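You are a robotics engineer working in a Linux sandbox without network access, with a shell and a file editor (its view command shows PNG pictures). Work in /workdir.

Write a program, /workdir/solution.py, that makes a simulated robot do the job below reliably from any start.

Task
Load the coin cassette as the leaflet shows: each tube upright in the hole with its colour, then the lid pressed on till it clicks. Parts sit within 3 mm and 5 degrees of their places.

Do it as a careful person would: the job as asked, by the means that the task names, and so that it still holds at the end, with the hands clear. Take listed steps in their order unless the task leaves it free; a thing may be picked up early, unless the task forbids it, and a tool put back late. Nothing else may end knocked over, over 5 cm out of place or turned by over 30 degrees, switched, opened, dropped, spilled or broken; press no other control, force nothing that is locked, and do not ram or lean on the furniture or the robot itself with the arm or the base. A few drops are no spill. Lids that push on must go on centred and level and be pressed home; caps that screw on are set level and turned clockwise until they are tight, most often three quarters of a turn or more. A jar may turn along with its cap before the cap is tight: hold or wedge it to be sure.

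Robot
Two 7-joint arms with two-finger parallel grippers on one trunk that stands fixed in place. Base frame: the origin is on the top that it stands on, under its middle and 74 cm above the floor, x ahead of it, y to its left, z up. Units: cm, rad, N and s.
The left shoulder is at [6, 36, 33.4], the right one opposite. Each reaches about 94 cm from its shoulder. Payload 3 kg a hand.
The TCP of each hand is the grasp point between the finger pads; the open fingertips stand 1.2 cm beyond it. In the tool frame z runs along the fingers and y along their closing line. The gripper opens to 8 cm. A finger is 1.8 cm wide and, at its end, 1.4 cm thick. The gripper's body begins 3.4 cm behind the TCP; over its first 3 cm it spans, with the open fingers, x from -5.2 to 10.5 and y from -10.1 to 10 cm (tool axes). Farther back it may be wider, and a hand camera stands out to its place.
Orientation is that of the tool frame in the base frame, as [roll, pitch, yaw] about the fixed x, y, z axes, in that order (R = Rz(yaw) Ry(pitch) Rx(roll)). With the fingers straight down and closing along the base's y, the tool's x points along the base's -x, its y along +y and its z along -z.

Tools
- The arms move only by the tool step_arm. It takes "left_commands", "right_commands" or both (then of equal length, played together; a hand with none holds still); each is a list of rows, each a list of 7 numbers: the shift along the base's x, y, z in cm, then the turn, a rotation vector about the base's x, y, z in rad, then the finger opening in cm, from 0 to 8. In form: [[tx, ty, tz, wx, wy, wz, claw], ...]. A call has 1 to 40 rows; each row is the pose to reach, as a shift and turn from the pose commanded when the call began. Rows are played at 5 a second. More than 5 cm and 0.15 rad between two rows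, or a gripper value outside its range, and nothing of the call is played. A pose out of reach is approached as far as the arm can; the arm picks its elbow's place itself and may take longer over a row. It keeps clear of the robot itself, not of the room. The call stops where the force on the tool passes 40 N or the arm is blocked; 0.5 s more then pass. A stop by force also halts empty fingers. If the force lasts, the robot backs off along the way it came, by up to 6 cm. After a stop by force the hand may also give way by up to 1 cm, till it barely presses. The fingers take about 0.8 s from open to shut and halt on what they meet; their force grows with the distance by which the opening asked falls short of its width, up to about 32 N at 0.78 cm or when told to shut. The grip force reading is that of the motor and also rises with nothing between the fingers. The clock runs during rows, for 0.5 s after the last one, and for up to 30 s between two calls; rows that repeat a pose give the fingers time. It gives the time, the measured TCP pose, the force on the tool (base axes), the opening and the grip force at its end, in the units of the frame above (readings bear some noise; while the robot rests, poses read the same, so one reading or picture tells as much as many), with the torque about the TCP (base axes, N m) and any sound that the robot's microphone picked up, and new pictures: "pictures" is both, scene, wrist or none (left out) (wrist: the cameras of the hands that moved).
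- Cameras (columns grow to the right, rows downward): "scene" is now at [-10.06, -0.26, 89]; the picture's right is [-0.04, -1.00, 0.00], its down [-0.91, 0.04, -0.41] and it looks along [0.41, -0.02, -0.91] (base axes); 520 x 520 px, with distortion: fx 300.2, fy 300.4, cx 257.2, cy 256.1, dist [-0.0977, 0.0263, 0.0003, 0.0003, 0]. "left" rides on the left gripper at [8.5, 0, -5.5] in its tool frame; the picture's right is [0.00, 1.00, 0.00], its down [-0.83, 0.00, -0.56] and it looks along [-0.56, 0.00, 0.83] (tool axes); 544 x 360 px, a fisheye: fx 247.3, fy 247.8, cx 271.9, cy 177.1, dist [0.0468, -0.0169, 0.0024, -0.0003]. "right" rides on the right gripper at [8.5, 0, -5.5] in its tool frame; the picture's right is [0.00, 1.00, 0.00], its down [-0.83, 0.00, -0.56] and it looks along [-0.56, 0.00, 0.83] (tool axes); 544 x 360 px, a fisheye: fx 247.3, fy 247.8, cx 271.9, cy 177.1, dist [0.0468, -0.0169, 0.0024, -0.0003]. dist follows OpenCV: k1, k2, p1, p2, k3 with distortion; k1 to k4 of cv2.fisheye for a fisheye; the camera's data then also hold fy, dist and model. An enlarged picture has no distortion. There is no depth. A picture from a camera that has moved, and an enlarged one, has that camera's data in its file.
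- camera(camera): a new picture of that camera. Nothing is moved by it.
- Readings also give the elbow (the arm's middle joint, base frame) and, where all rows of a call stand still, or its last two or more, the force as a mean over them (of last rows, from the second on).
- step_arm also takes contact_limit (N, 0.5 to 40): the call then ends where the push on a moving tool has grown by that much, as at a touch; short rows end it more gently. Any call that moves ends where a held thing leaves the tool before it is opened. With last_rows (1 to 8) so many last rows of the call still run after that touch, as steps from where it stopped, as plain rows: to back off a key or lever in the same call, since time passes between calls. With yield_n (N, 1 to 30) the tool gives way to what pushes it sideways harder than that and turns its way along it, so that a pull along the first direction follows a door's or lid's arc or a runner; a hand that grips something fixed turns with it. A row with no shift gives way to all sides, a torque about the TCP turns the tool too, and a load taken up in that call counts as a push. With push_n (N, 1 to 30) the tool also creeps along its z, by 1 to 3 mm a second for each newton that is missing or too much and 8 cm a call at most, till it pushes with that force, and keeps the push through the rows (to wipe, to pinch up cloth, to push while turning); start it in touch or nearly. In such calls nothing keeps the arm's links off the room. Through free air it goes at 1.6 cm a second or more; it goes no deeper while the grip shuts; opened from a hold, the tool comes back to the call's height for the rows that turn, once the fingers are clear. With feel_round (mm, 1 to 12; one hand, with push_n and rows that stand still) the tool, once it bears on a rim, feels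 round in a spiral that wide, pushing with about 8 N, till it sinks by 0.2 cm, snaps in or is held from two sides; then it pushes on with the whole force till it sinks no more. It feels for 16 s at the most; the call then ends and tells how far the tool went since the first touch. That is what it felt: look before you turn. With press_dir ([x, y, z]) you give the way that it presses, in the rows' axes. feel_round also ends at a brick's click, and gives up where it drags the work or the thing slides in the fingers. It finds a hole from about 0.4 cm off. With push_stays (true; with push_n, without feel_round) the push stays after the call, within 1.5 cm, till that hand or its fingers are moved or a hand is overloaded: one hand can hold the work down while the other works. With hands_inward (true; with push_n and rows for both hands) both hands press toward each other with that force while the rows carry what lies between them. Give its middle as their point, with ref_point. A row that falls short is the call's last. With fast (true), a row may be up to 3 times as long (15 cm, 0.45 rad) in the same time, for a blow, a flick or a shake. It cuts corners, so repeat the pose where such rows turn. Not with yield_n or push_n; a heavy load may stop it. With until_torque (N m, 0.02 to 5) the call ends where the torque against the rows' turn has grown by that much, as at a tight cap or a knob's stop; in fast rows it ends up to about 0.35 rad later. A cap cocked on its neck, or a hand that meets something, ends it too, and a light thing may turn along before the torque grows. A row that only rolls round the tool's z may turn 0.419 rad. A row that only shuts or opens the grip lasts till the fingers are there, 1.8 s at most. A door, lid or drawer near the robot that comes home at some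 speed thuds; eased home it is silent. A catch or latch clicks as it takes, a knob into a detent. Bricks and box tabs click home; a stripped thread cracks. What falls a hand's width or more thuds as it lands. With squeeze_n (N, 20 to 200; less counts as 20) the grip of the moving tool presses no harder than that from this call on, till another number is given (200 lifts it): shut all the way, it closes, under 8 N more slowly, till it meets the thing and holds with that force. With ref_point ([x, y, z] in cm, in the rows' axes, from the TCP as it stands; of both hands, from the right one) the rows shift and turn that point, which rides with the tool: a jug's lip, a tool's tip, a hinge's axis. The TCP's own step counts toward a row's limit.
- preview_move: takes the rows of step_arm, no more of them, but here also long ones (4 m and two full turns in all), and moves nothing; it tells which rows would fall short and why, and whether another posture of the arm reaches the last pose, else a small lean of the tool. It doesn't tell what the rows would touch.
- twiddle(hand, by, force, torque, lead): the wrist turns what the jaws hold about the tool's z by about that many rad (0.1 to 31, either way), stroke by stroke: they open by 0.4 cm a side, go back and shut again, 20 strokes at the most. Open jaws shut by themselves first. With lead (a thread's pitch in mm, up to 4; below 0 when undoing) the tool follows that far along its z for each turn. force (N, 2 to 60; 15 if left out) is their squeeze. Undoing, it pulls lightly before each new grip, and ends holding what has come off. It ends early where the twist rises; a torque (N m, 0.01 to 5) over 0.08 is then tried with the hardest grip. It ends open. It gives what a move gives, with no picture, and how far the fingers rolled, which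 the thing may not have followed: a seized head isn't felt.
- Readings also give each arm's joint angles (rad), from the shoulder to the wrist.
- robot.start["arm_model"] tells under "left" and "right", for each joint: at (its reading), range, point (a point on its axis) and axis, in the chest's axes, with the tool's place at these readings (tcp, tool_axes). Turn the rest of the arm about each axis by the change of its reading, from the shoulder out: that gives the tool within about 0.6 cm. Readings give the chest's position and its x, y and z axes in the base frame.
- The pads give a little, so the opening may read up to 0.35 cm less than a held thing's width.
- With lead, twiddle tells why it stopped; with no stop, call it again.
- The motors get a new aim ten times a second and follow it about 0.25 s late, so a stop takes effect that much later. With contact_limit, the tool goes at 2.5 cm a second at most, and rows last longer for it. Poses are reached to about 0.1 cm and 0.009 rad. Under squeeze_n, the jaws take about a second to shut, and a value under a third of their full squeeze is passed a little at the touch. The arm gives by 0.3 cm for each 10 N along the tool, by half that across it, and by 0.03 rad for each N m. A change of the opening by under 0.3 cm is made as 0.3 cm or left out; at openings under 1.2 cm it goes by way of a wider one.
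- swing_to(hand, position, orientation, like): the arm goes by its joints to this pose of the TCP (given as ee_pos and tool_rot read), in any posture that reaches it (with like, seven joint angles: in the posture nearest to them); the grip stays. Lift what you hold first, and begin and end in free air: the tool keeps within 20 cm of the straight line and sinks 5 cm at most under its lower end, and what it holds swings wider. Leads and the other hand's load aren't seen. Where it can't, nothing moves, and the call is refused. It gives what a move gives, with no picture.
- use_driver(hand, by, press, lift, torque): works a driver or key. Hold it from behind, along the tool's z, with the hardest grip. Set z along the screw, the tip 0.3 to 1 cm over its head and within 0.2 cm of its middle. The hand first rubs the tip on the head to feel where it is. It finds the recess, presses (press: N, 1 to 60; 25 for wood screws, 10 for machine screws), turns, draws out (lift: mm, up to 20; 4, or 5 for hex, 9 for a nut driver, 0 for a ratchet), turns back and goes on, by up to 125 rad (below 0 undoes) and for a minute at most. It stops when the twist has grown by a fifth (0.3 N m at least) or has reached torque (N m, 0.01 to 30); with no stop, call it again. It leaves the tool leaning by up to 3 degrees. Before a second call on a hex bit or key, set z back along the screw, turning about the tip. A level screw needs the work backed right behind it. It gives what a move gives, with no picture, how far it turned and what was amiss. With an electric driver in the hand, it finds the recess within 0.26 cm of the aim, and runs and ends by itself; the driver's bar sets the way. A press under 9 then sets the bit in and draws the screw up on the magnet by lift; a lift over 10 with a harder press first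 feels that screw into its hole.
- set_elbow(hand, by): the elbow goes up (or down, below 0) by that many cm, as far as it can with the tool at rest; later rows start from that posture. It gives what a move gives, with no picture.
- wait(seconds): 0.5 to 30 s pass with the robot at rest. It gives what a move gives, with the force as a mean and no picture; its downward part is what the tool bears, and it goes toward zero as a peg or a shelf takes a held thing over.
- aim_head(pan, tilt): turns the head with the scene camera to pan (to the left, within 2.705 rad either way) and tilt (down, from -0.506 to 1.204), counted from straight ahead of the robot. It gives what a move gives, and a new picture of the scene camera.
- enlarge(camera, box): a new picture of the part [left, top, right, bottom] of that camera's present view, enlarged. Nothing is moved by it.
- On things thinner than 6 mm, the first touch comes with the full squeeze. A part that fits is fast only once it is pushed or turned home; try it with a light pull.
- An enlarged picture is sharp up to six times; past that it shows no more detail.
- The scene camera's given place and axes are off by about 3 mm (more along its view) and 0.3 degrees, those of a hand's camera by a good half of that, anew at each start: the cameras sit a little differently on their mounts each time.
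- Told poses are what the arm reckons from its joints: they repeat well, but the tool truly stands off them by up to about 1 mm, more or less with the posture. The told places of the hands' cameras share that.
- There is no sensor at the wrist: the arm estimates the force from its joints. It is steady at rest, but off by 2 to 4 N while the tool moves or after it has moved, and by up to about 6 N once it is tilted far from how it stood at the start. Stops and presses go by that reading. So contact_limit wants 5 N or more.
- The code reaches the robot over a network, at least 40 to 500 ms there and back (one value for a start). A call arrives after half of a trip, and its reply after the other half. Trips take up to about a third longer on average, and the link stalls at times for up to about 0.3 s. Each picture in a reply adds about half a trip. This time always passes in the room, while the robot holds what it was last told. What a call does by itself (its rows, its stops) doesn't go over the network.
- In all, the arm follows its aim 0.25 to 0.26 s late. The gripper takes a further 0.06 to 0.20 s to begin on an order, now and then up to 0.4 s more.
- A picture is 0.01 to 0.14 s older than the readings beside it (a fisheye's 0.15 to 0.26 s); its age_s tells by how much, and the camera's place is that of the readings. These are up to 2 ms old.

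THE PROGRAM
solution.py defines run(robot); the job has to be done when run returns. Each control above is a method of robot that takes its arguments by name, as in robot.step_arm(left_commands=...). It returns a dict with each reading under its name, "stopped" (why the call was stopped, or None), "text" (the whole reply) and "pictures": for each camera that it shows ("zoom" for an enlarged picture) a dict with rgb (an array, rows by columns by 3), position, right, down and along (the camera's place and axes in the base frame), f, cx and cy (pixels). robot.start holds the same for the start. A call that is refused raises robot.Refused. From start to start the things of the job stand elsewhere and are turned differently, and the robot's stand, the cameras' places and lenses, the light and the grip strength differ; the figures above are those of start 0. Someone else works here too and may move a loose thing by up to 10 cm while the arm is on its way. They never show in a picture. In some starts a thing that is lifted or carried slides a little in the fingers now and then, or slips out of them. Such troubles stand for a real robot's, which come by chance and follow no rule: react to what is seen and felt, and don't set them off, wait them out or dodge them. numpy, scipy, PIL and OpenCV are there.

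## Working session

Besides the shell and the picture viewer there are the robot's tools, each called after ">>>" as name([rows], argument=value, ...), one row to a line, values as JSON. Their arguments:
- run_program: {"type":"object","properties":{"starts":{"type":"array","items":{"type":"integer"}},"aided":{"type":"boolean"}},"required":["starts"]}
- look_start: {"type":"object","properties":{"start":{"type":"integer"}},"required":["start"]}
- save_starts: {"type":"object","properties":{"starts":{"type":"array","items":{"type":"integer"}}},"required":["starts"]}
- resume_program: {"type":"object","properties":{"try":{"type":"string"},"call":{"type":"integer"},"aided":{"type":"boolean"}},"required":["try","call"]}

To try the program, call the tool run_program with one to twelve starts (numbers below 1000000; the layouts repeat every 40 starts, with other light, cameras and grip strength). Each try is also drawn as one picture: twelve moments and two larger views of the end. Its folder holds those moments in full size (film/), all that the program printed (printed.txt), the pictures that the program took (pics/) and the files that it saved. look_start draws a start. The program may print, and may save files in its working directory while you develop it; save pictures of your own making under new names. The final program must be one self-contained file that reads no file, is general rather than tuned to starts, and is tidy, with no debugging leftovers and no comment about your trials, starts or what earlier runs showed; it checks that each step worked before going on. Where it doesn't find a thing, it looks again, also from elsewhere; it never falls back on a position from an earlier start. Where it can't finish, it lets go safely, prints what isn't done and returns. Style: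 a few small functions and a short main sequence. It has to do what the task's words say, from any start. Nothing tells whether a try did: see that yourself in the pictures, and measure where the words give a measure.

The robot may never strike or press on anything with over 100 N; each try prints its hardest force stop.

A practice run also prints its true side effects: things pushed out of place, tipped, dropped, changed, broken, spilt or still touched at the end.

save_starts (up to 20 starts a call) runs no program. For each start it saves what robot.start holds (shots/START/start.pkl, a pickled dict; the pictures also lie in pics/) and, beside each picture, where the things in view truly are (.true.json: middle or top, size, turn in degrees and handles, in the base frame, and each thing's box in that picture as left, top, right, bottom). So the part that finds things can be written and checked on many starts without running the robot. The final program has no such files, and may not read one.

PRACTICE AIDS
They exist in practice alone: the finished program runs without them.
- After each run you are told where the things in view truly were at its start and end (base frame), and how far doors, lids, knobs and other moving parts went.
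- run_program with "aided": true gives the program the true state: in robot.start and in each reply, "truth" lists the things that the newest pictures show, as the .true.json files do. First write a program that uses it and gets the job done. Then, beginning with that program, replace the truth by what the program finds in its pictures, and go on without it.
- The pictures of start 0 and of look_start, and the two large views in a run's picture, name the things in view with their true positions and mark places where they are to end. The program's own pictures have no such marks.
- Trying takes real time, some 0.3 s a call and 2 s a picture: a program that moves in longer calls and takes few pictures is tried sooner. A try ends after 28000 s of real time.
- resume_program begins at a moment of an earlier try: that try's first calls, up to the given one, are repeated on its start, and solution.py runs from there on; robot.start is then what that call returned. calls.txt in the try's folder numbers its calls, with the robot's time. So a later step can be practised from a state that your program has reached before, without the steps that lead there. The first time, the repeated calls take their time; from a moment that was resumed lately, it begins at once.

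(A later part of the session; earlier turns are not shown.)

```bash
cd /workdir && cat src/e_plan.py src/f_steps.py src/z_dbg.py
```

```text
# ---------------------------------------------------------------- planning

LOOK_HEIGHT = 14                                # of the TCP over a thing, before it is grasped
LEVELS = np.array([8, 12, 15, 18, 23, 32, 41])  # at which the TCP may travel
HUBS = grid((22, 32, 44), (-40, -24, -8, 8, 24, 40))        # by way of which it may travel
Move = namedtuple('Move', 'name arm there grip onward end final')
CHANCE = np.random.default_rng(1)               # so that a second attempt differs from the first


def opening_for(name):
    return width_of(name) + 2.4


def grips_for(name):
    """Ways to hold a thing, by kind: fit for its seat, to set it up elsewhere, to lay it anew."""
    def ways(degrees, spots):
        grips = pose_at(pitch=np.radians(np.repeat(degrees, len(spots))))
        grips[:, :3] = -(axes_of(grips) @ np.tile(spots, (len(degrees), 1))[..., None])[..., 0]
        return grips

    if name == 'lid':
        along = grid((0, -4, 4, -8, 8), 0, .65)
        return [ways([0], along[:1]), ways([0, -15, 15, 30], along), ways([-45, -30, 45], along)]
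    return [ways([0], grid(0, 0, 3.05)),
            ways([-55, -48, -40, -30, -15, 0, 15, 30, 40, 48, 55, 65, 75], grid(0, 0, 2.75)),
            ways([-140, -130, -120, -105, -90, -75, -65, 90, 105, 120, 130, 140], grid(0, 0, (0, -2, 2, -3.8, 3.8)))]


def off_the_table(hands):
    """The same poses, raised where the fingertips would touch the table."""
    lowest = .3 + 1.2 * np.cos(hands[..., 4]) + .9 * abs(np.sin(hands[..., 4]))
    return hands + pose_at(z=np.maximum(lowest - hands[..., 2], 0))


def over(hands):
    return hands + pose_at(z=np.maximum(LOOK_HEIGHT - hands[..., 2], 5.5))


def in_the_way(arm, things, name=None):
    """All that the arm has to keep off while it deals with the named thing."""
    return {**without(things, name), 'shoulder': pose_at(*arm.shoulder[:2] * (1, -1))}


def joint_room(arm, obstacles, hands):
    """How far the joints are from a limit at each hand pose: below 0 if out of reach or the forearm would touch."""
    _, room, forearm = arm.solve(hands)
    return np.where(gap(without(obstacles, *ROBOT), forearm).min(1) > 6.5, room, -1)


def awkwardness(arm, obstacles, hands, opening):
    """A cost for each hand pose, infinite where it is out of reach or would touch something."""
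    cost, room = np.full(len(hands), np.inf), joint_room(arm, obstacles, hands)
    fit = (room > .04) & (abs(hands[:, 4]) < 1.35)
    if fit.any():
        points = to_base(hands[fit], hand_points(opening))
        cost[fit] = 5 * (.35 - room[fit]).clip(0) + abs(hands[fit, 4]) + .3 * CHANCE.random(fit.sum())
        cost[fit] += .3 * (28 - np.linalg.norm(hands[fit, :2] - obstacles['shoulder'][:2], axis=1)).clip(0)
        for pad, price in ((.6, np.inf), (1.4, 2), (3, 1)):
            cost[fit] += np.where(gap(obstacles, points, pad).min(1) < 0, price, 0)
    return cost


def grasps(arms, things, name, grips):
    """The ways to take a thing with one of these grips, easiest first: (arm, hand pose, grip)."""
    pose, found = things[name], []
    if is_standing(name, pose):
        turned = pose * (1, 1, 1, 0, 0, 0) + pose_at(yaw=np.arange(24) * np.pi / 12)
    else:
        turned = np.array([pose, pose * (1, 1, 1, -1, -1, 1) + pose_at(yaw=np.pi)])
    turned, grips = np.repeat(turned, len(grips), 0), np.tile(grips, (len(turned), 1))
    for arm in arms:
        poses = arm.unwound(turned)
        hands = off_the_table(hand_for(poses, grips))
        cost = awkwardness(arm, in_the_way(arm, things, name), hands, opening_for(name))
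        cost[gap({name: pose}, to_base(hands, hand_points(opening_for(name)))).min(1) < .15] = np.inf
        cost[arm.solve(over(hands))[1] < .02] = np.inf
        cost += .02 * np.linalg.norm(hands[:, :2] - arm.shoulder[:2], axis=1) + .2 * np.linalg.norm(grips[:, :3], axis=1)
        found += [(cost[k], arm, hands[k], grip_of(hands[k], poses[k])) for k in np.flatnonzero(cost < np.inf)]
    return [way[1:] for way in sorted(found, key=lambda way: way[0])]


def ways_to_seat(arm, scene, name, grip):
    """Ways to the seat, easiest first: (the thing's pose there, the hand's pose beside it for a look)."""
    frame, obstacles = scene.things['frame'], in_the_way(arm, scene.things, name)
    aside, rises = (10, (6.5,)) if name == 'lid' else (7, (5.5, 13))
    turn, side, rise = grid((0, np.pi), (-1, 1), rises).T
    seats = arm.unwound(seat_of(name, frame) + pose_at(yaw=turn))
    hands = hand_for(seats, grip)
    besides = hands + pose_at(*np.outer(axes_of(frame)[:2, 1], side * aside), rise)
    cost = sum(awkwardness(arm, obstacles, poses, opening_for(name)) for poses in (hands, besides)) + side + rise / 3
    cost[gap(obstacles, to_base(thing_in(besides, grip), hull(name)), 1.5).min(1) < 1] = np.inf
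    return [(seats[k], besides[k]) for k in np.argsort(cost) if cost[k] < np.inf]


def ways_to_spot(arm, scene, name, grip, near):
    """Ways to set a thing down on the bare mat, easiest first: (its pose there, the hand's pose over it)."""
    obstacles = in_the_way(arm, scene.things, name)
    pitch = 0 if -1.05 < wrapped(grip[4]) < 1.4 else np.pi / 2 * np.sign(wrapped(grip[4]))
    height = .8 if name == 'lid' else TUBES[name] if pitch else HALF
    spots = arm.unwound(grid(np.arange(18, 56, 3), np.arange(-45, 46, 3), height, 0, pitch, np.arange(12) * np.pi / 6))
    spots = spots[np.hypot(spots[:, 0] - arm.shoulder[0], abs(spots[:, 1]) - abs(arm.shoulder[1])) > 31]
    outline = to_base(spots, hull(name)[::3])
    room = gap(without(obstacles, 'table'), outline * (1, 1, 0) + (0, 0, .5)).min(1)
    cost = sum(.05 * np.linalg.norm(spots[:, :2] - end[:2], axis=1) for end in (near, scene.things['frame']))
    cost += abs(spots[:, 5] - near[5]) / 3 - .7 * room.clip(0, 10)
    cost -= 6 * scene.bare(spots[:, None, :3] + circle(0, 0, 0, 13, 12)[:, :3]).mean(1)
    cost[(room < 2.5) | ~scene.bare(outline).all(1)] = np.inf
    best = np.argsort(cost)[:900]
    hands = hand_for(spots[best], grip)
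    cost = cost[best] + awkwardness(arm, obstacles, off_the_table(hands), opening_for(name))
    return [(spots[best[k]], hands[k] + 6 * UP) for k in np.argsort(cost) if cost[k] < np.inf]


def clear_routes(arm, obstacles, points, start, goal, lowest):
    """Ways up, across and down to the goal on which the hand's points stay clear, low and short ones first."""
    def clear(poses, pad):
        swept = to_base(poses, points)
        return np.minimum(gap(obstacles, swept, pad), gap(obstacles, swept - (0, 0, 2), pad)).min(1) > 0

    def tops(pose, pad):
        """The pose raised to each level, or else to the nearest level that will do."""
        poses = pose + pose_at(z=(LEVELS.clip(lowest) - pose[2]).clip(0))
        fit = np.flatnonzero((np.minimum.accumulate(joint_room(arm, obstacles, poses)) > .01) & clear(poses, pad))
        return {level: tuple(poses[fit[abs(fit - level).argmin()]]) for level in range(len(LEVELS)) if len(fit)}.values()

    def length(way):
        return np.linalg.norm(np.diff([start, *way, goal], axis=0)[:, :3] * (1, 1, 2), axis=1).sum() + 8 * len(way)

    for pad in (1.4, .5):
        ways = [list(ends) for ends in np.array(sorted(set(zip(tops(start, pad), tops(goal, pad)))))]
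        ways += [[a, np.r_[hub, max(a[2], b[2]), (a + b)[3:] / 2], b] for a, b in ways for hub in HUBS]
        for way in sorted(ways, key=length):
            if all(clear(between(way, step, step / 13), pad).all() for step in (12, 2)) \
                    and joint_room(arm, obstacles, between(way, 4, .25)).min() > .01:
                yield way + [goal]


def route(arm, obstacles, points, goal, lowest=0, before=(), after=()):
    """The corners of a clear way to the goal that the arm can follow between those before and after, or None."""
    ways = clear_routes(arm, obstacles, points, [arm.aim, *before][-1], goal, lowest)
    return next((way for way in islice(ways, 0, 9, 4) if arm.can_follow([*before, *way, *after])), None)


def ways_on(arm, scene, name, grip, ends, before=()):
    """Those of the first ends that the arm can carry the thing to: (the corners of the way, its pose there)."""
    points = np.r_[hand_points(width_of(name)), to_base(grip, hull(name))]
    for end, look in islice(ends, 5):
        corners = route(arm, in_the_way(arm, scene.things, name), points, look, 0, before, [hand_for(end, grip)])
        if corners:
            yield corners, end


def moves_for(takers, scene, name, kind, tries):
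    """The moves that bring a thing nearer to its seat with this kind of grip, by the arms that may use it."""
    def helps(spot):
        return any(any(moves_for(takers, scene.having(name, spot), name, better, 3)) for better in range(kind))

    found = grasps(takers[kind], scene.things, name, grips_for(name)[kind])
    for arm, hand, grip in (found[:6] + found[6::3])[:tries]:
        there = route(arm, in_the_way(arm, scene.things), hand_points(opening_for(name)), over(hand), 18, (), [hand])
        if there:
            ends = ways_to_seat(arm, scene, name, grip) if kind == 0 else (
                way for way in ways_to_spot(arm, scene, name, grip, hand)[:120:4] if helps(way[0]))
            for onward, end in islice(ways_on(arm, scene, name, grip, ends, there + [hand]), 2):
                yield Move(name, arm, there, grip, onward, end, kind == 0)


def best_move(arms, scene, name, kinds):
    """Of the easiest moves for a thing, the one that lifts it least, or None."""
    upright = grips_for(name)[0][0]
    seaters = [arm for arm in arms if any(ways_on(arm, scene, name, upright, ways_to_seat(arm, scene, name, upright)))]
    for kind in kinds if seaters else ():
        moves = list(islice(moves_for([seaters, arms, arms], scene, name, kind, 24), 6))
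        if moves:
            return min(moves, key=lambda move: max(20, *(corner[2] for corner in move.onward)))
    return None


def plan(arms, scene, wanted):
    """The next move for the wanted thing, or else for one that may be in its way."""
    def distance(name):
        return np.linalg.norm((scene.things[name] - scene.things[wanted])[:2])

    for name in ('frame', wanted):
        if name not in scene.things:
            raise Retry(f'{name}: not to be seen')
    loose = [name for name in SEATS if name in scene.things and name not in scene.seated and distance(name) < 20]
    for name in sorted(loose, key=distance):
        move = best_move(arms, scene, name, (0, 1, 2) if name == wanted else (1, 2))
        if move:
            return move
    raise Retry(f'{wanted}: no way to reach it')


# ---------------------------------------------------------------- the steps

PATIENCE = 14                                   # attempts for each thing

def approach(move, scene):
    """Go over the thing and look just where it is. Tells whether it has the expected end up."""
    name, arm = move.name, move.arm
    arm.opening = opening_for(name)
    arm.move(*move.there)
    guess = np.r_[scene.things[name][:3], arm.aim[3:] + move.grip[3:]]
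    view = arm.look_at(to_base(guess, hull(name) * 1.3))
    doubt = pose_at(.5, .5, yaw=0 if is_standing(name, guess) else .06)
    pose = measure(view, name, [guess], doubt, pose_at(z=.15), {**without(scene.things, name, 'table'), 'hand': arm.pose})
    if np.linalg.norm(pose[:2] - guess[:2]) > 2:
        raise Retry(f'{name}: it was moved')
    as_expected = name == 'lid' or abs(pose[4]) < 1 or coin_vote(view, name, pose) > -.04
    pose[2] = guess[2]
    scene.things[name] = pose if as_expected else flipped(pose)
    return as_expected


def pick_up(arm, name, pose, grip):
    hand = hand_for(pose, grip)
    arm.move(np.r_[hand[:2], arm.aim[2], hand[3:]])
    if not arm.feel_to(hand):
        raise Retry(f'{name}: something is in the way of the fingers')
    arm.set_fingers(0)
    arm.grip = grip
    if not arm.holds(name):
        raise Retry(f'{name}: the fingers did not get it')


def check_grip(arm, name):
    """Measure how the thing sits in the fingers now: it may have slid down."""
    view = arm.look_at(to_base(thing_in(arm.pose, arm.grip), hull(name) * (1.2, 1.2, 1.4))).within(arm.pose)
    if name == 'lid':
        slides, doubt, slack = [0, .5], pose_at(.3, .15, .2, 0, .02), pose_at(roll=.004, yaw=.004)
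    else:
        slides, doubt, slack = [0, 1, 2], pose_at(.3, .15, 1, 0, .12), pose_at(roll=.004)
    guesses = arm.grip + pose_at(*np.outer(axes_of(arm.grip)[:, 2], -np.array(slides)))
    arm.grip = measure(view, name, guesses, doubt, slack, {'hand': pose_at()})


def check_frame(arm, scene, name):
    """Measure the frame's pose through the hand camera."""
    guess = scene.things['frame']
    reach = PIN if name == 'lid' else 6
    view = arm.look_at(to_base(guess, SEATS[name] * (1, 1, 0) + grid((-reach, reach), (-5, 4), (0, 5))))
    others = {**without(scene.things, 'frame', 'table'), 'hand': arm.pose, name: thing_in(arm.pose, arm.grip)}
    scene.things['frame'] = measure(
        view, 'frame', [guess], pose_at(.4, .4, yaw=.015), pose_at(z=.15, roll=.003, pitch=.003), others)


def carry(arm, scene, name, ends):
    """Take the held thing to the first of these ends that is in reach. Gives its pose there."""
    for corners, end in ways_on(arm, scene, name, arm.grip, ends):
        arm.move(*corners[:-1])
        if not arm.feel_to(corners[-1]):
            raise Retry(f'{name}: something is in its way')
        return end
    raise Retry(f'{name}: no way to carry it')


def let_go(arm, name):
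    arm.set_fingers(opening_for(name))
    arm.move(over(arm.aim))


def set_down(arm, name, spot):
    """Lower the held thing straight and level onto the mat, and let go."""
    hand = hand_for(spot, arm.grip)
    arm.move(hand + 3 * UP)
    arm.feel_to(off_the_table(hand - .5 * UP), 6, .2)
    let_go(arm, name)


def line_up(arm, scene, name):
    """Bring the held thing just over its seat. Gives the hand's pose at the seat."""
    check_frame(arm, scene, name)
    check_grip(arm, name)
    seat = seat_of(name, scene.things['frame'])
    seat[3:] = 0, 0, arm.aim[5] + wrapped(seat[5] - arm.aim[5], np.pi)
    hand = hand_for(seat, arm.grip)
    height = max(arm.aim[2], hand[2] + 5.5)
    arm.move(np.r_[arm.aim[:2], height, hand[3:]], np.r_[hand[:2], height, hand[3:]], hand + 4 * UP)
    return hand


def slide_in(arm, hand):
    """Lower a tube into its hole, and tell whether it is in."""
    if not arm.feel_to(hand + .2 * UP, 8, .25) and arm.width > 1:
        arm.feel_round(12)
    return arm.pose[2] < hand[2] + 1.5


def press_on(arm, hand):
    """Set the lid on the pins and press it down, and tell whether it clicked."""
    arm.clicked = False
    arm.feel_to(hand - .2 * UP, 8, .2)
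    if arm.pose[2] > hand[2] + .5 and arm.width > 1:
        arm.feel_round(10)
    for force in (22, 8):
        if arm.pose[2] < hand[2] + .5 and not arm.clicked:
            arm.feel_to(arm.aim - 1.5 * UP, force, .05)
    return arm.clicked


def seat(arm, scene, name):
    """Put the held thing into its seat and let go. After a miss, back off and measure again."""
    look = arm.aim
    for _ in range(3):
        hand = line_up(arm, scene, name)
        if (press_on if name == 'lid' else slide_in)(arm, hand):
            return let_go(arm, name)
        arm.move(np.r_[hand[:2], max(look[2], hand[2] + 5.5), hand[3:]], look)
    raise Retry(f'{name}: it does not go into its place')


def put_aside(arm, scene, name):
    """After a setback, set down what the hand still holds."""
    if arm.holds(name):
        try:
            set_down(arm, name, carry(arm, scene, name, ways_to_spot(arm, scene, name, arm.grip, arm.aim)))
        except Retry:
            arm.feel_to(off_the_table(arm.aim - arm.aim[2] * UP))
    arm.set_fingers(opening_for(name))


def go_to_rest(arm, things):
    """Take the empty hand to the side of the table."""
    if abs(arm.aim - arm.rest).max() > .3:
        way = route(arm, in_the_way(arm, things), hand_points(arm.width), arm.rest, 18 if things else 41)
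        try:
            arm.move(*way or [np.r_[arm.aim[:2], arm.rest[2], arm.aim[3:]]])
        except Retry as setback:
            print(setback)
        arm.set_fingers(8)
    arm.swing_to_rest()


def work_on(arms, scene, wanted):
    """Make the next move for the wanted thing, and tell whether that has put it into its seat."""
    move = plan(arms, scene, wanted)
    try:
        if not approach(move, scene):
            go_to_rest(move.arm, scene.things)
            move = plan(arms, scene, wanted)
            approach(move, scene)
        pick_up(move.arm, move.name, scene.things[move.name], move.grip)
        scene.things[move.name] = carry(move.arm, scene, move.name, [(move.end, move.onward[-1])])
        if move.final:
            seat(move.arm, scene, move.name)
        else:
            set_down(move.arm, move.name, move.end)
        return move.final
    except Retry:
        put_aside(move.arm, scene, move.name)
        raise


def run(robot):
    arms = [Arm(robot, side) for side in ('left', 'right')]
    head = View(robot.aim_head(pan=0, tilt=1.1)['pictures']['scene'])
    things, loaded, to_do, attempts = {}, [], list(SEATS), Counter()
    while to_do and attempts[to_do[0]] <= PATIENCE:
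        for arm in arms:
            go_to_rest(arm, things)
        attempts[to_do[0]] += 1
        try:
            scene = survey(robot, arms, head, loaded)
            things, to_do = scene.things, [name for name in SEATS if name not in scene.seated]
            if to_do and attempts[to_do[0]] <= PATIENCE and work_on(arms, scene, to_do[0]):
                loaded.append(to_do[0])
        except Retry as setback:
            print(setback)
    print('not done: ' + ', '.join(to_do) if to_do else 'done')


# ---- development hooks
import time as _t, pickle as _pk
np.set_printoptions(precision=2, suppress=True, linewidth=200)
_LOG = open('log.txt', 'w'); _N = [0]; _T0 = _t.time()
def _log(*a):
    print(f'[{_N[0]} {_t.time()-_T0:.0f}s]', *a, file=_LOG, flush=True)
class _Spy:
    def __init__(s, r): s._r = r; s.start = r.start; s.Refused = r.Refused
    def __getattr__(s, n):
        def f(**k):
            _N[0] += 1
            r = getattr(s._r, n)(**k)
            if n == 'step_arm':
                h = 'left' if 'left_commands' in k else 'right'
                o = {a: b for a, b in k.items() if 'commands' not in a}
                if o or r['stopped'] or r.get('heard'):
                    _log('  step', h, o, r[h + '_ee_pos'], 'F', r[h + '_force'], 'w', r[h + '_width'], (r['stopped'] or '')[:90], r.get('heard') or '')
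            if n == 'preview_move' and 'every row is in reach' not in r['text']: _log('  preview', r['text'][:160])
            return r
        return f
_fit = fit_edges; _Q = []
def fit_edges(*a):
    r = _fit(*a); _Q.append(r); return r
_measure = measure
def measure(view, name, guesses, doubt, slack, others):
    del _Q[:]; p = guess = guesses[0]
    try:
        p = _measure(view, name, guesses, doubt, slack, others); return p
    finally:
        b = max(_Q[2::3], key=lambda f: f[1])
        _log('  fit', name, guess.round(3).tolist(), '->', b[0].round(3).tolist(), 'q', [round(float(f[1]), 2) for f in _Q[2::3]], 'col %.2f' % likeness([view], name, b[0][None])[0])
        _pk.dump((view.picture, view.eye, view.axes, name, guess, doubt, slack, others, b[0]), open(f'fit_{_N[0]:03d}_{name}.pkl', 'wb'))
_keep = Scene.keep
def keep(s, name, pose, score, least):
    s.__dict__.setdefault('txt', []).append(f'{name} {score:.2f} ({pose[0]:.1f},{pose[1]:.1f},{pose[2]:.1f} p{np.degrees(pose[4]):.0f} y{np.degrees(pose[5]):.0f})'); _keep(s, name, pose, score, least)
Scene.keep = keep
_sinit = Scene.__init__
def sinit(s, *a):
    _sinit(s, *a); _log('SURVEY', len(s.views), '; '.join(s.txt), s.seated, 'wall', s.things['wall'][0]); _pk.dump([v.picture for v in s.views], open(f'views_{_N[0]:03d}.pkl', 'wb'))
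    _pk.dump((s.things, s.bare(grid(np.arange(-10, 80.1, 1), np.arange(-70, 70.1, 1))[None])[0].reshape(91, 141), s.seated), open(f'scene_{_N[0]:03d}.pkl', 'wb'))
Scene.__init__ = sinit
_plan = plan
def plan(arms, scene, name):
    p = _plan(arms, scene, name); _log('PLAN', p[0], p[1].side, 'there', *p[2], 'grip', p[3], 'top %.0f' % max(c[2] for c in p.onward), 'final' if p.final else p.end); _log('  carry', *p.onward); return p
_vote = coin_vote
def coin_vote(*a):
    v = _vote(*a); _log('  vote', a[1], round(v, 2)); return v
_ri = Retry.__init__
def _rinit(s, *a): _ri(s, *a); _log('RETRY', *a)
Retry.__init__ = _rinit
_run = run
def run(robot): _run(_Spy(robot)); _log('END')
```

```bash
cd /workdir; ls; cat sv.py t_scene.py t_map.py t_plan.py mkcache.py lg.sh build.sh sub.py
```

```text
base.py
build.sh
bundle.py
cam.py
cls.py
colstat.py
exp1.py
exp2.py
exp3.py
exp4.py
exp5.py
lg.sh
mkcache.py
mont.py
ov.py
pics
prog.py
runs
scenes.pkl
shots
slides.py
solution.py
src
src_v1
start0
sub.py
sv.py
t_hand.py
t_ik.py
t_map.py
t_plan.py
t_plan2.py
t_prev.py
t_scene.py
t_seat.py
t_seat2.py
t_survey.py
t_tape.py
t_vote.py
t_vote2.py
t_vote3.py
t_why.py
tile.py
top.py
v
import sys,pickle,glob
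from tile import tile
exec(open('prog.py').read())
# sv.py run call x y radius [...] : crops of all views (survey at or before that call) round a place
def latest(d,n,kind='views'):
    return max((f for f in glob.glob(f'runs/{d}/{kind}_*.pkl') if int(f.split('_')[-1][:-4])<=int(n)),key=lambda f:int(f.split('_')[-1][:-4]))
if __name__=='__main__':
  ims=[]; a=sys.argv[1:]
  while a:
    d,n,x,y,r=a[:5]; a=a[5:]; x,y,r=float(x),float(y),float(r); row=[]
    for p in pickle.load(open(latest(d,n),'rb')):
        v=View(p); u=v.pixels(grid((x-r,x+r),(y-r,y+r),(0,11))); c=(u.min(0)+u.max(0))/2; h=np.ptp(u,axis=0).max()/2
        M=np.array([[1,0,h-c[0]],[0,1,h-c[1]]])*100/h
        row.append(cv2.warpAffine((255*(p['rgb']/255.)**.7).astype(np.uint8)[:,:,::-1],M,(200,200),flags=cv2.INTER_CUBIC))
    ims+=(row+[row[0]*0]*8)[:8]
  tile(ims,'v/a.png',8)
import sys,pickle,time
exec(open('prog.py').read())
k0=Scene.keep
def keep(s,n,p,sc,l): print(f'{n} {sc:.2f} ({p[0]:.1f},{p[1]:.1f},{p[2]:.1f} p{np.degrees(p[4]):.0f} y{np.degrees(p[5]):.0f})',end='; '); k0(s,n,p,sc,l)
Scene.keep=keep
for f in sys.argv[1:]:
    T=time.time(); Scene([View(p) for p in pickle.load(open(f,'rb'))],[]); print(f'{time.time()-T:.0f}s')
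import sys,pickle
from tile import tile
exec(open('prog.py').read())
ims=[]; a=sys.argv[1:]
while a:
    f,c,x,y,r=a[:5]; a=a[5:]; x,y,r=float(x),float(y),float(r)
    for p in pickle.load(open(f,'rb'))[1:4]:
        v=View(p); u=v.pixels(grid((x-r,x+r),(y-r,y+r),(0,11))); cc=(u.min(0)+u.max(0))/2; h=np.ptp(u,axis=0).max()/2
        M=np.array([[1,0,h-cc[0]],[0,1,h-cc[1]]])*110/h
        ims+=[cv2.warpAffine(i,M,(220,220)) for i in (p['rgb'][:,:,::-1],cv2.cvtColor(np.uint8(v.maps[c]*255),8))]
        hsv=cv2.cvtColor(np.exp(v.tint),cv2.COLOR_RGB2HSV); m=v.maps[c]>.8
        print(np.histogram(hsv[m][:,1],np.arange(.15,.7,.05))[0])
tile(ims,'v/a.png',6)
import time,sys,pickle
exec(open('prog.py').read())
np.set_printoptions(precision=1,suppress=True,linewidth=200)
class R:
    Refused=Exception
    def preview_move(s,**k): assert len(list(k.values())[0])<=40; return dict(text='every row is in reach')
C=pickle.load(open('scenes.pkl','rb'))
def setup(st,flip=False):
    r=R(); r.start=pickle.load(open(f'shots/{st}/start.pkl','rb')); arms=[Arm(r,s) for s in('left','right')]
    for a in arms: a.aim=a.rest
    sc=Scene.__new__(Scene); sc.things={k:v.copy() for k,v in C[st][0].items()}; sc.seated=[]
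    sc.bare=lambda p: C[st][1][(p[...,0]+10).round().astype(int).clip(0,90),(p[...,1]+70).round().astype(int).clip(0,140)] | (gap({k:v for k,v in C[st][0].items() if k in SEATS},p*(1,1,0)+(0,0,.5))<2)
    if flip:
        for n in TUBES:
            if abs(sc.things[n][4])>.1: sc.things[n]=sc.things[n]-pose_at(pitch=np.pi)
    return arms,sc
def simulate(st,flip=False):
    arms,sc=setup(st,flip); s=f'{st}{"f"*flip}: '; T=time.time()
    for n in SEATS:
        for it in range(6):
            try:
                m,a,there,grip,onward,end,final=plan(arms,sc,n)
                hand=hand_for(np.r_[sc.things[m][:3],there[-1][3:]+grip[3:]],grip)
                s+=f"{m[0]}{a.side[0].upper()}z{max(p[2] for p in onward):.0f}"+('' if final else f"(g{np.degrees(grip[4]):.0f} {sc.things[m][:2].round().astype(int)}>{end[:2].astype(int)})")+' '
                sc.things[m]=end
                if final: sc.seated.append(m); break
            except Exception as e: s+=f'**{n} FAIL {sc.things[n][:2]} {e!r:.30} '; sc.things[n]=seat_of(n,sc.things['frame']); sc.seated.append(n); break
        else: s+='**LOOP '
    print(s,f'{time.time()-T:.0f}s',flush=True)
if __name__=='__main__':
    for st in map(int,sys.argv[1:]) if sys.argv[1:] else sorted(C):
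        simulate(st)
        if any(abs(C[st][0][n][4])>.1 for n in TUBES if n in C[st][0]): simulate(st,True)
import glob,pickle,sys,os,re
from cam import load
exec(open('prog.py').read())
C=pickle.load(open('scenes.pkl','rb')) if os.path.exists('scenes.pkl') else {}
G=grid(np.arange(-10,80.1,1),np.arange(-70,70.1,1))
for d in sys.argv[1:]:
    st=int(re.search(r'start(\d+)',d).group(1))%40
    f=sorted(glob.glob(d+'/views_*.pkl'))
    views=[View(p) for p in pickle.load(open(f[0],'rb'))] if f else [View(load(f'{d}/pics/{f}.png')) for f in('009_zoom','007_left','008_right')]
    sc=Scene(views,[]); C[st]=(sc.things,sc.bare(G[None])[0].reshape(91,141))
pickle.dump(C,open('scenes.pkl','wb'))
#!/bin/sh
# short view of logs: repeated lines are folded
for d in "$@"; do echo "== $d"; grep -v -e '  carry' -e 'SURVEY' -e '  vote' $d/log.txt | grep -v "contact_limit': [0-9]*}.*  $" | grep -v "contact_limit': 6}" | sed -E 's/ hand would fall short: row [0-9, ]*\(row [0-9]*: the arm / /; s/; (another|no clear).*//; s/stopped in row [0-9]* \([a-z]* hand\)://; s/; the commanded.*//; s/ [0-9]+s\]/]/; s/ +/ /g' | awk '/ fit/{ n=split($0,a,"col "); split($0,b," q \\["); if (a[2]+0>0.4 && b[2]+0>0.55) next } /PLAN/{ sub(/there.*grip/,"grip") } / preview/{k=$3 $4 $5 $6 $7 $8; if (k==last){c++; next} last=k} !/ preview/{last=""} {if(c){print "   +" c " more"; c=0} print}' | cut -c1-${W:-150}; done
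#!/bin/sh
cat src/a_*.py src/b_*.py src/c_*.py src/d_*.py src/e_*.py src/f_*.py > prog.py
if [ "$1" = clean ]; then cp prog.py solution.py; else cat prog.py src/z_dbg.py $1 > solution.py; fi
python -c "import ast;ast.parse(open('solution.py').read())" && wc -l prog.py
def sub(f,a,b):
    f='src/'+f; s=open(f).read(); assert s.count(a)==1,(f,a,s.count(a)); open(f,'w').write(s.replace(a,b))
def between(f,a,b,new):
    f='src/'+f; s=open(f).read(); i=s.index(a); j=s.index(b,i) if b else len(s); open(f,'w').write(s[:i]+new+s[j:])
```

View /workdir/start0/pics/000_scene.png

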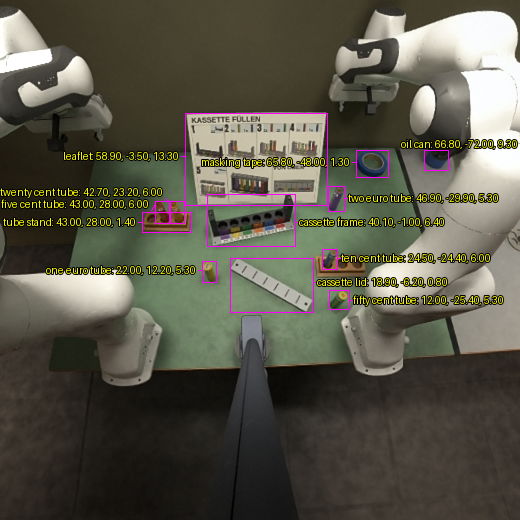

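```bash
cd /workdir && ls runs; ls runs/017_start5 | head -50; cat shots/5/pics/*scene*.true.json 2>/dev/null | head -40; ls shots/5 shots/5/pics
```

```text
002_start1
004_start0
005_start0
006_start0
007_start0
008_start0
009_start0
009_start13
009_start14
009_start15
009_start23
009_start24
009_start25
009_start27
009_start29
009_start4
009_start5
009_start7
010_start5
010_start7
011_start2
011_start6
012_start23
013_start11
013_start2
013_start9
014_start9
015_start5
015_start7
016_start13
016_start14
016_start24
016_start25
016_start4
017_start0
017_start1
017_start10
017_start12
017_start15
017_start16
017_start3
017_start5
017_start6
017_start7
017_start8
017_start9
018_start5
calls.txt
film
film.png
fit_090_purple.pkl
fit_1031_orange.pkl
fit_1070_orange.pkl
fit_1108_orange.pkl
fit_125_purple.pkl
fit_161_purple.pkl
fit_197_purple.pkl
fit_238_purple.pkl
fit_274_purple.pkl
fit_283_frame.pkl
fit_284_purple.pkl
fit_337_lid.pkl
fit_400_yellow.pkl
fit_444_yellow.pkl
fit_479_yellow.pkl
fit_488_frame.pkl
fit_489_yellow.pkl
fit_517_green.pkl
fit_525_frame.pkl
fit_526_green.pkl
fit_567_orange.pkl
fit_606_orange.pkl
fit_645_orange.pkl
fit_683_orange.pkl
fit_721_orange.pkl
fit_759_orange.pkl
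fit_798_orange.pkl
fit_837_orange.pkl
fit_876_orange.pkl
fit_914_orange.pkl
fit_953_orange.pkl
fit_992_orange.pkl
log.txt
pics
printed.txt
scene_015.pkl
scene_025.pkl
scene_1005.pkl
scene_1044.pkl
scene_1082.pkl
scene_112.pkl
scene_1121.pkl
scene_148.pkl
scene_184.pkl
scene_225.pkl
scene_261.pkl
scene_299.pkl
{"time_s": 0.0, "things": [{"name": "cassette frame", "centre": [25.2, -14.5, 6.4], "size": [28.0, 8.8, 12.8], "yaw": 68.0, "tilt": 0, "foot_top_z": [0.0, 12.9], "box": [226, 251, 313, 292]}, {"name": "two euro tube", "centre": [1.1, -16.0, 5.3], "size": [2.9, 2.9, 10.5], "yaw": -53.0, "tilt": 0, "foot_top_z": [0.0, 10.5], "box": [288, 332, 303, 347]}, {"name": "one euro tube", "centre": [28.1, 17.2, 5.3], "size": [2.7, 2.7, 10.5], "yaw": 91.0, "tilt": 0, "foot_top_z": [0.0, 10.5], "box": [163, 273, 181, 292]}, {"name": "fifty cent tube", "centre": [33.0, -33.3, 5.3], "size": [2.8, 2.8, 10.5], "yaw": 180.0, "tilt": 0, "foot_top_z": [0.0, 10.5], "box": [308, 226, 321, 247]}, {"name": "twenty cent tube", "centre": [10.8, 6.9, 6.0], "size": [2.6, 2.6, 10.5], "yaw": -71.0, "tilt": 0, "foot_top_z": [0.7, 11.2], "box": [206, 318, 219, 334]}, {"name": "ten cent tube", "centre": [22.4, -34.2, 6.0], "size": [2.3, 2.3, 10.5], "yaw": -99.0, "tilt": 0, "foot_top_z": [0.7, 11.2], "box": [321, 252, 336, 270]}, {"name": "five cent tube", "centre": [11.6, 11.7, 6.0], "size": [2.5, 2.5, 10.5], "yaw": -82.0, "tilt": 0, "foot_top_z": [0.7, 11.2], "box": [189, 320, 204, 335]}, {"name": "cassette lid", "centre": [10.3, -13.0, 0.8], "size": [26.8, 4.2, 1.6], "yaw": -82.0, "tilt": 0, "foot_top_z": [0.0, 1.6], "box": [235, 294, 316, 335]}, {"name": "leaflet", "centre": [47.5, -19.4, 13.3], "size": [42.0, 19.3, 26.5], "yaw": -88.0, "tilt": 0, "foot_top_z": [0.0, 26.5], "box": [196, 145, 326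, 254]}]}shots/5:
pics
start.pkl

shots/5/pics:
000_left.json
000_left.png
000_left.true.json
000_right.json
000_right.png
000_right.true.json
000_scene.json
000_scene.png
000_scene.true.json
```

```bash
cd /workdir && for s in 5 6 7; do echo == $s; grep SURVEY runs/017_start$s/log.txt | cut -c1-520 | awk 'NR<=2 || NR%5==0'; done
```

```text
== 5
[15 82s] SURVEY 4 frame 3.21 (25.0,-14.3,0.0 p0 y68); leaflet 4.19 (38.2,-19.6,0.0 p0 y3); tape 1.53 (50.4,-62.4,0.0 p0 y0); stand 1 2.83 (11.4,11.8,0.0 p0 y81); stand 2 1.71 (22.3,-38.8,0.0 p0 y270); purple 0.48 (-4.0,-32.2,1.5 p90 y250); yellow 1.80 (28.0,17.5,5.2 p0 y0); green 1.78 (32.9,-33.1,5.2 p0 y0); orange 1.86 (11.0,11.5,6.0 p0 y0); blue 2.19 (22.3,-34.1,6.0 p0 y0); red 1.61 (11.4,12.2,6.0 p0 y0); lid 2.84 (10.1,-12.7,0.8 p0 y279) [] wall 65.27500000000055
[25 191s] SURVEY 8 frame 6.85 (25.1,-14.4,0.0 p0 y68); leaflet 7.70 (38.1,-19.5,0.0 p0 y2); tape 1.72 (50.4,-62.4,0.0 p0 y0); stand 1 5.38 (11.5,11.7,0.0 p0 y81); stand 2 2.94 (22.3,-38.8,0.0 p0 y89); purple 2.05 (1.0,-16.0,5.2 p0 y0); yellow 4.13 (28.0,17.5,5.2 p0 y0); green 2.10 (33.0,-33.1,5.2 p0 y0); orange 3.86 (10.7,6.6,6.0 p0 y0); blue 3.70 (22.3,-34.1,6.0 p0 y0); red 3.97 (11.4,11.9,6.0 p0 y0); lid 5.78 (10.2,-13.1,0.8 p0 y98) [] wall 72.75
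[184 795s] SURVEY 4 frame 3.22 (25.0,-14.3,0.0 p0 y68); leaflet 4.22 (38.1,-19.5,0.0 p0 y3); tape 1.52 (50.4,-62.4,0.0 p0 y0); stand 1 2.83 (11.4,11.8,0.0 p0 y261); stand 2 1.70 (22.3,-38.8,0.0 p0 y270); purple 2.75 (41.7,15.6,5.2 p0 y0); yellow 1.84 (28.0,17.5,5.2 p0 y0); green 1.83 (32.9,-33.1,5.2 p0 y0); orange 1.88 (11.1,11.5,6.0 p0 y0); blue 2.18 (22.3,-34.1,6.0 p0 y0); red 1.67 (11.4,12.2,6.0 p0 y0); lid 2.84 (10.1,-12.8,0.8 p0 y98) [] wall 69.0
[419 1642s] SURVEY 4 frame 3.22 (25.0,-14.5,0.0 p0 y69); leaflet 4.17 (38.1,-19.5,0.0 p0 y2); tape 1.50 (50.4,-62.5,0.0 p0 y0); stand 1 2.84 (11.4,11.8,0.0 p0 y81); stand 2 1.70 (22.3,-38.8,0.0 p0 y270); purple inf (21.1,-23.1,6.4 p0 y69); yellow 2.34 (38.9,32.8,1.3 p-90 y32); green 1.81 (32.9,-33.2,5.2 p0 y0); orange 1.88 (11.1,11.6,6.0 p0 y0); blue 2.15 (22.3,-34.1,6.0 p0 y0); red 1.66 (11.3,12.0,6.0 p0 y0); lid 2.40 (38.6,18.2,0.8 p0 y210) ['purple'] wall 69.0
[619 2053s] SURVEY 4 frame 3.16 (25.0,-14.6,0.0 p0 y69); leaflet 4.19 (38.3,-19.8,0.0 p0 y3); tape 1.51 (50.4,-62.4,0.0 p0 y0); stand 1 2.79 (11.4,11.9,0.0 p0 y82); stand 2 1.63 (22.4,-38.8,0.0 p0 y90); purple inf (21.2,-23.3,6.5 p0 y69); yellow inf (22.5,-19.7,6.5 p0 y69); green inf (23.9,-16.2,6.5 p0 y69); orange 1.89 (11.2,11.6,6.0 p0 y0); blue 1.68 (22.3,-34.1,6.0 p0 y0); red 1.71 (11.3,12.1,6.0 p0 y0); lid 2.40 (38.9,18.4,0.8 p0 y30) ['purple', 'yellow', 'green'] wall 66.5
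[811 2333s] SURVEY 4 frame 3.17 (25.0,-14.5,0.0 p0 y69); leaflet 4.19 (38.3,-19.8,0.0 p0 y3); tape 1.50 (50.4,-62.4,0.0 p0 y0); stand 1 2.81 (11.4,11.7,0.0 p0 y82); stand 2 1.61 (22.4,-38.8,0.0 p0 y270); purple inf (21.2,-23.2,6.5 p0 y69); yellow inf (22.5,-19.7,6.5 p0 y69); green inf (23.9,-16.2,6.5 p0 y69); orange 1.92 (11.3,11.5,6.0 p0 y0); blue 1.66 (22.3,-34.1,6.0 p0 y0); red 1.63 (11.3,12.1,6.0 p0 y0); lid 2.42 (39.1,18.5,0.8 p0 y30) ['purple', 'yellow', 'green'] wall 69.0
[1005 2625s] SURVEY 4 frame 3.20 (25.0,-14.6,0.0 p0 y69); leaflet 4.17 (38.2,-19.5,0.0 p0 y2); tape 1.51 (50.4,-62.4,0.0 p0 y0); stand 1 2.80 (11.4,11.8,0.0 p0 y82); stand 2 1.64 (22.3,-38.9,0.0 p0 y90); purple inf (21.1,-23.3,6.5 p0 y69); yellow inf (22.5,-19.7,6.5 p0 y69); green inf (23.9,-16.2,6.5 p0 y69); orange 1.78 (11.1,11.7,6.0 p0 y0); blue 1.68 (22.3,-34.1,6.0 p0 y0); red 1.67 (11.3,11.9,6.0 p0 y0); lid 2.43 (39.0,18.4,0.8 p0 y211) ['purple', 'yellow', 'green'] wall 70.25
== 6
[15 120s] SURVEY 4 frame 4.88 (45.0,1.0,0.0 p0 y270); leaflet 3.27 (52.7,-10.3,0.0 p0 y1); tape 1.20 (65.4,-57.8,0.0 p0 y0); stand 1 2.69 (33.6,20.8,0.0 p0 y268); stand 2 2.19 (45.4,-32.5,0.0 p0 y276); purple 2.19 (21.9,-35.7,5.2 p0 y0); yellow 1.56 (16.3,1.6,5.2 p0 y0); green 1.12 (16.7,-45.2,5.2 p0 y0); orange 1.74 (33.7,16.5,6.0 p0 y0); blue 1.86 (45.0,-27.7,6.0 p0 y0); red 1.23 (41.5,-8.4,5.7 p14 y190); lid 3.42 (27.1,-6.2,0.8 p0 y290) [] wall 76.5
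[62 320s] SURVEY 4 frame 4.85 (45.0,1.0,0.0 p0 y270); leaflet 3.27 (52.7,-10.2,0.0 p0 y1); tape 1.20 (65.4,-57.8,0.0 p0 y0); stand 1 2.73 (33.6,20.8,0.0 p0 y88); stand 2 2.20 (45.5,-32.4,0.0 p0 y277); purple 2.13 (35.7,-45.1,5.2 p0 y0); yellow 1.57 (16.2,1.6,5.2 p0 y0); green 1.10 (16.7,-45.2,5.2 p0 y0); orange 1.70 (33.7,16.5,6.0 p0 y0); blue 1.84 (44.9,-27.7,6.0 p0 y0); red 1.21 (41.7,-7.9,5.6 p15 y153); lid 3.41 (27.1,-6.2,0.8 p0 y290) [] wall 76.5
[186 857s] SURVEY 4 frame 4.68 (44.9,1.1,0.0 p0 y270); leaflet 3.27 (52.6,-10.2,0.0 p0 y1); tape 1.20 (65.4,-57.8,0.0 p0 y0); stand 1 2.76 (33.6,20.8,0.0 p0 y268); stand 2 2.20 (45.4,-32.5,0.0 p0 y276); purple inf (45.4,10.6,6.5 p0 y270); yellow inf (45.4,6.8,6.5 p0 y270); green 1.03 (42.6,1.9,2.8 p33 y215); orange 1.94 (50.7,27.0,5.2 p0 y0); blue 1.84 (44.8,-27.6,6.0 p0 y0); red 1.93 (33.7,21.0,6.0 p0 y0); lid 3.43 (27.1,-6.3,0.8 p0 y110) ['purple', 'yellow'] wall 76.5
[250 1339s] SURVEY 4 frame 4.68 (45.0,1.0,0.0 p0 y270); leaflet 3.29 (52.5,-10.1,0.0 p0 y1); tape 1.21 (65.4,-57.7,0.0 p0 y0); stand 1 2.77 (33.6,20.8,0.0 p0 y268); stand 2 2.21 (45.5,-32.5,0.0 p0 y97); purple inf (45.4,10.5,6.5 p0 y270); yellow inf (45.4,6.7,6.5 p0 y270); green 1.06 (42.7,1.9,2.4 p34 y214); orange 1.94 (50.7,27.0,5.2 p0 y0); blue 1.87 (45.0,-27.7,6.0 p0 y0); red 1.94 (33.8,21.1,6.0 p0 y0); lid 3.42 (22.2,-7.9,0.8 p0 y290) ['purple', 'yellow'] wall 76.5
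[280 1702s] SURVEY 4 frame 4.70 (45.0,1.0,0.0 p0 y270); leaflet 3.29 (52.5,-10.2,0.0 p0 y1); tape 1.21 (65.4,-57.8,0.0 p0 y0); stand 1 2.76 (33.6,20.8,0.0 p0 y88); stand 2 2.20 (45.5,-32.5,0.0 p0 y277); purple inf (45.4,10.5,6.5 p0 y270); yellow inf (45.4,6.7,6.5 p0 y270); green 1.03 (42.7,1.8,2.6 p34 y215); orange 1.93 (50.7,27.0,5.2 p0 y0); blue 1.85 (45.0,-27.7,6.0 p0 y0); red 1.94 (33.8,21.1,6.0 p0 y0); lid 3.42 (22.2,-8.0,0.8 p0 y290) ['purple', 'yellow'] wall 76.5
== 7
[15 108s] SURVEY 4 frame 3.05 (24.3,-16.9,0.0 p0 y173); leaflet 3.46 (47.2,-14.2,0.0 p0 y-1); tape 0.94 (66.8,-57.4,0.0 p0 y0); stand 1 2.61 (35.6,17.6,0.0 p0 y95); stand 2 1.75 (31.6,-39.8,0.0 p0 y87); purple 1.84 (19.1,-31.7,5.2 p0 y0); yellow 2.17 (41.3,-4.7,5.2 p0 y0); green 1.57 (42.4,-37.5,5.2 p0 y0); orange 2.00 (35.7,12.4,6.0 p0 y0); blue 1.79 (31.9,-34.6,6.0 p0 y0); red 1.49 (35.3,17.0,6.0 p0 y0); lid 2.71 (24.3,12.3,0.8 p0 y102) [] wall 77.75
[67 293s] SURVEY 4 frame 2.94 (24.3,-16.9,0.0 p0 y173); leaflet 3.47 (47.2,-14.1,0.0 p0 y-1); tape 0.94 (66.8,-57.4,0.0 p0 y0); stand 1 2.58 (35.6,17.7,0.0 p0 y95); stand 2 1.74 (31.6,-39.9,0.0 p0 y268); purple 1.05 (31.3,-15.3,5.8 p31 y167); yellow 2.15 (41.3,-4.7,5.2 p0 y0); green 1.54 (42.3,-37.5,5.2 p0 y0); orange 1.94 (35.7,12.4,6.0 p0 y0); blue 1.76 (31.9,-34.6,6.0 p0 y0); red 1.51 (35.3,17.0,6.0 p0 y0); lid 2.67 (24.2,12.2,0.8 p0 y282) [] wall 77.75
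[130 709s] SURVEY 4 frame 2.98 (24.3,-16.9,0.0 p0 y173); leaflet 3.50 (47.2,-14.1,0.0 p0 y-1); tape 0.94 (66.8,-57.5,0.0 p0 y0); stand 1 2.63 (35.6,17.7,0.0 p0 y275); stand 2 1.74 (31.6,-39.9,0.0 p0 y267); purple 0.96 (30.8,-14.5,5.2 p40 y162); yellow 2.19 (41.3,-4.7,5.2 p0 y0); green 1.54 (42.4,-37.5,5.2 p0 y0); orange 1.97 (35.7,12.4,6.0 p0 y0); blue 1.78 (31.9,-34.6,6.0 p0 y0); red 1.49 (35.4,17.0,6.0 p0 y0); lid 2.69 (24.2,12.3,0.8 p0 y102) [] wall 77.75
[236 1405s] SURVEY 4 frame 2.98 (24.3,-16.9,0.0 p0 y173); leaflet 3.46 (47.2,-14.1,0.0 p0 y-1); tape 0.94 (66.8,-57.5,0.0 p0 y0); stand 1 2.62 (35.6,17.7,0.0 p0 y275); stand 2 1.75 (31.6,-39.9,0.0 p0 y267); purple 1.02 (31.3,-15.2,5.6 p32 y166); yellow 2.14 (41.4,-4.7,5.2 p0 y0); green 1.56 (42.3,-37.5,5.2 p0 y0); orange 1.96 (35.7,12.4,6.0 p0 y0); blue 1.81 (31.9,-34.5,6.0 p0 y0); red 1.49 (35.3,17.0,6.0 p0 y0); lid 2.68 (24.3,12.3,0.8 p0 y282) [] wall 77.75
[343 1911s] SURVEY 4 frame 2.93 (24.3,-16.9,0.0 p0 y173); leaflet 3.45 (47.1,-14.1,0.0 p0 y-1); tape 0.94 (66.8,-57.5,0.0 p0 y0); stand 1 2.58 (35.6,17.7,0.0 p0 y275); stand 2 1.73 (31.7,-39.8,0.0 p0 y87); purple 1.06 (31.3,-15.3,5.8 p31 y167); yellow 2.17 (41.5,-4.7,5.2 p0 y0); green 1.54 (42.3,-37.5,5.2 p0 y0); orange 1.97 (35.7,12.4,6.0 p0 y0); blue 1.79 (31.9,-34.5,6.0 p0 y0); red 1.50 (35.3,17.0,6.0 p0 y0); lid 2.68 (24.2,12.3,0.8 p0 y282) [] wall 77.75
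```

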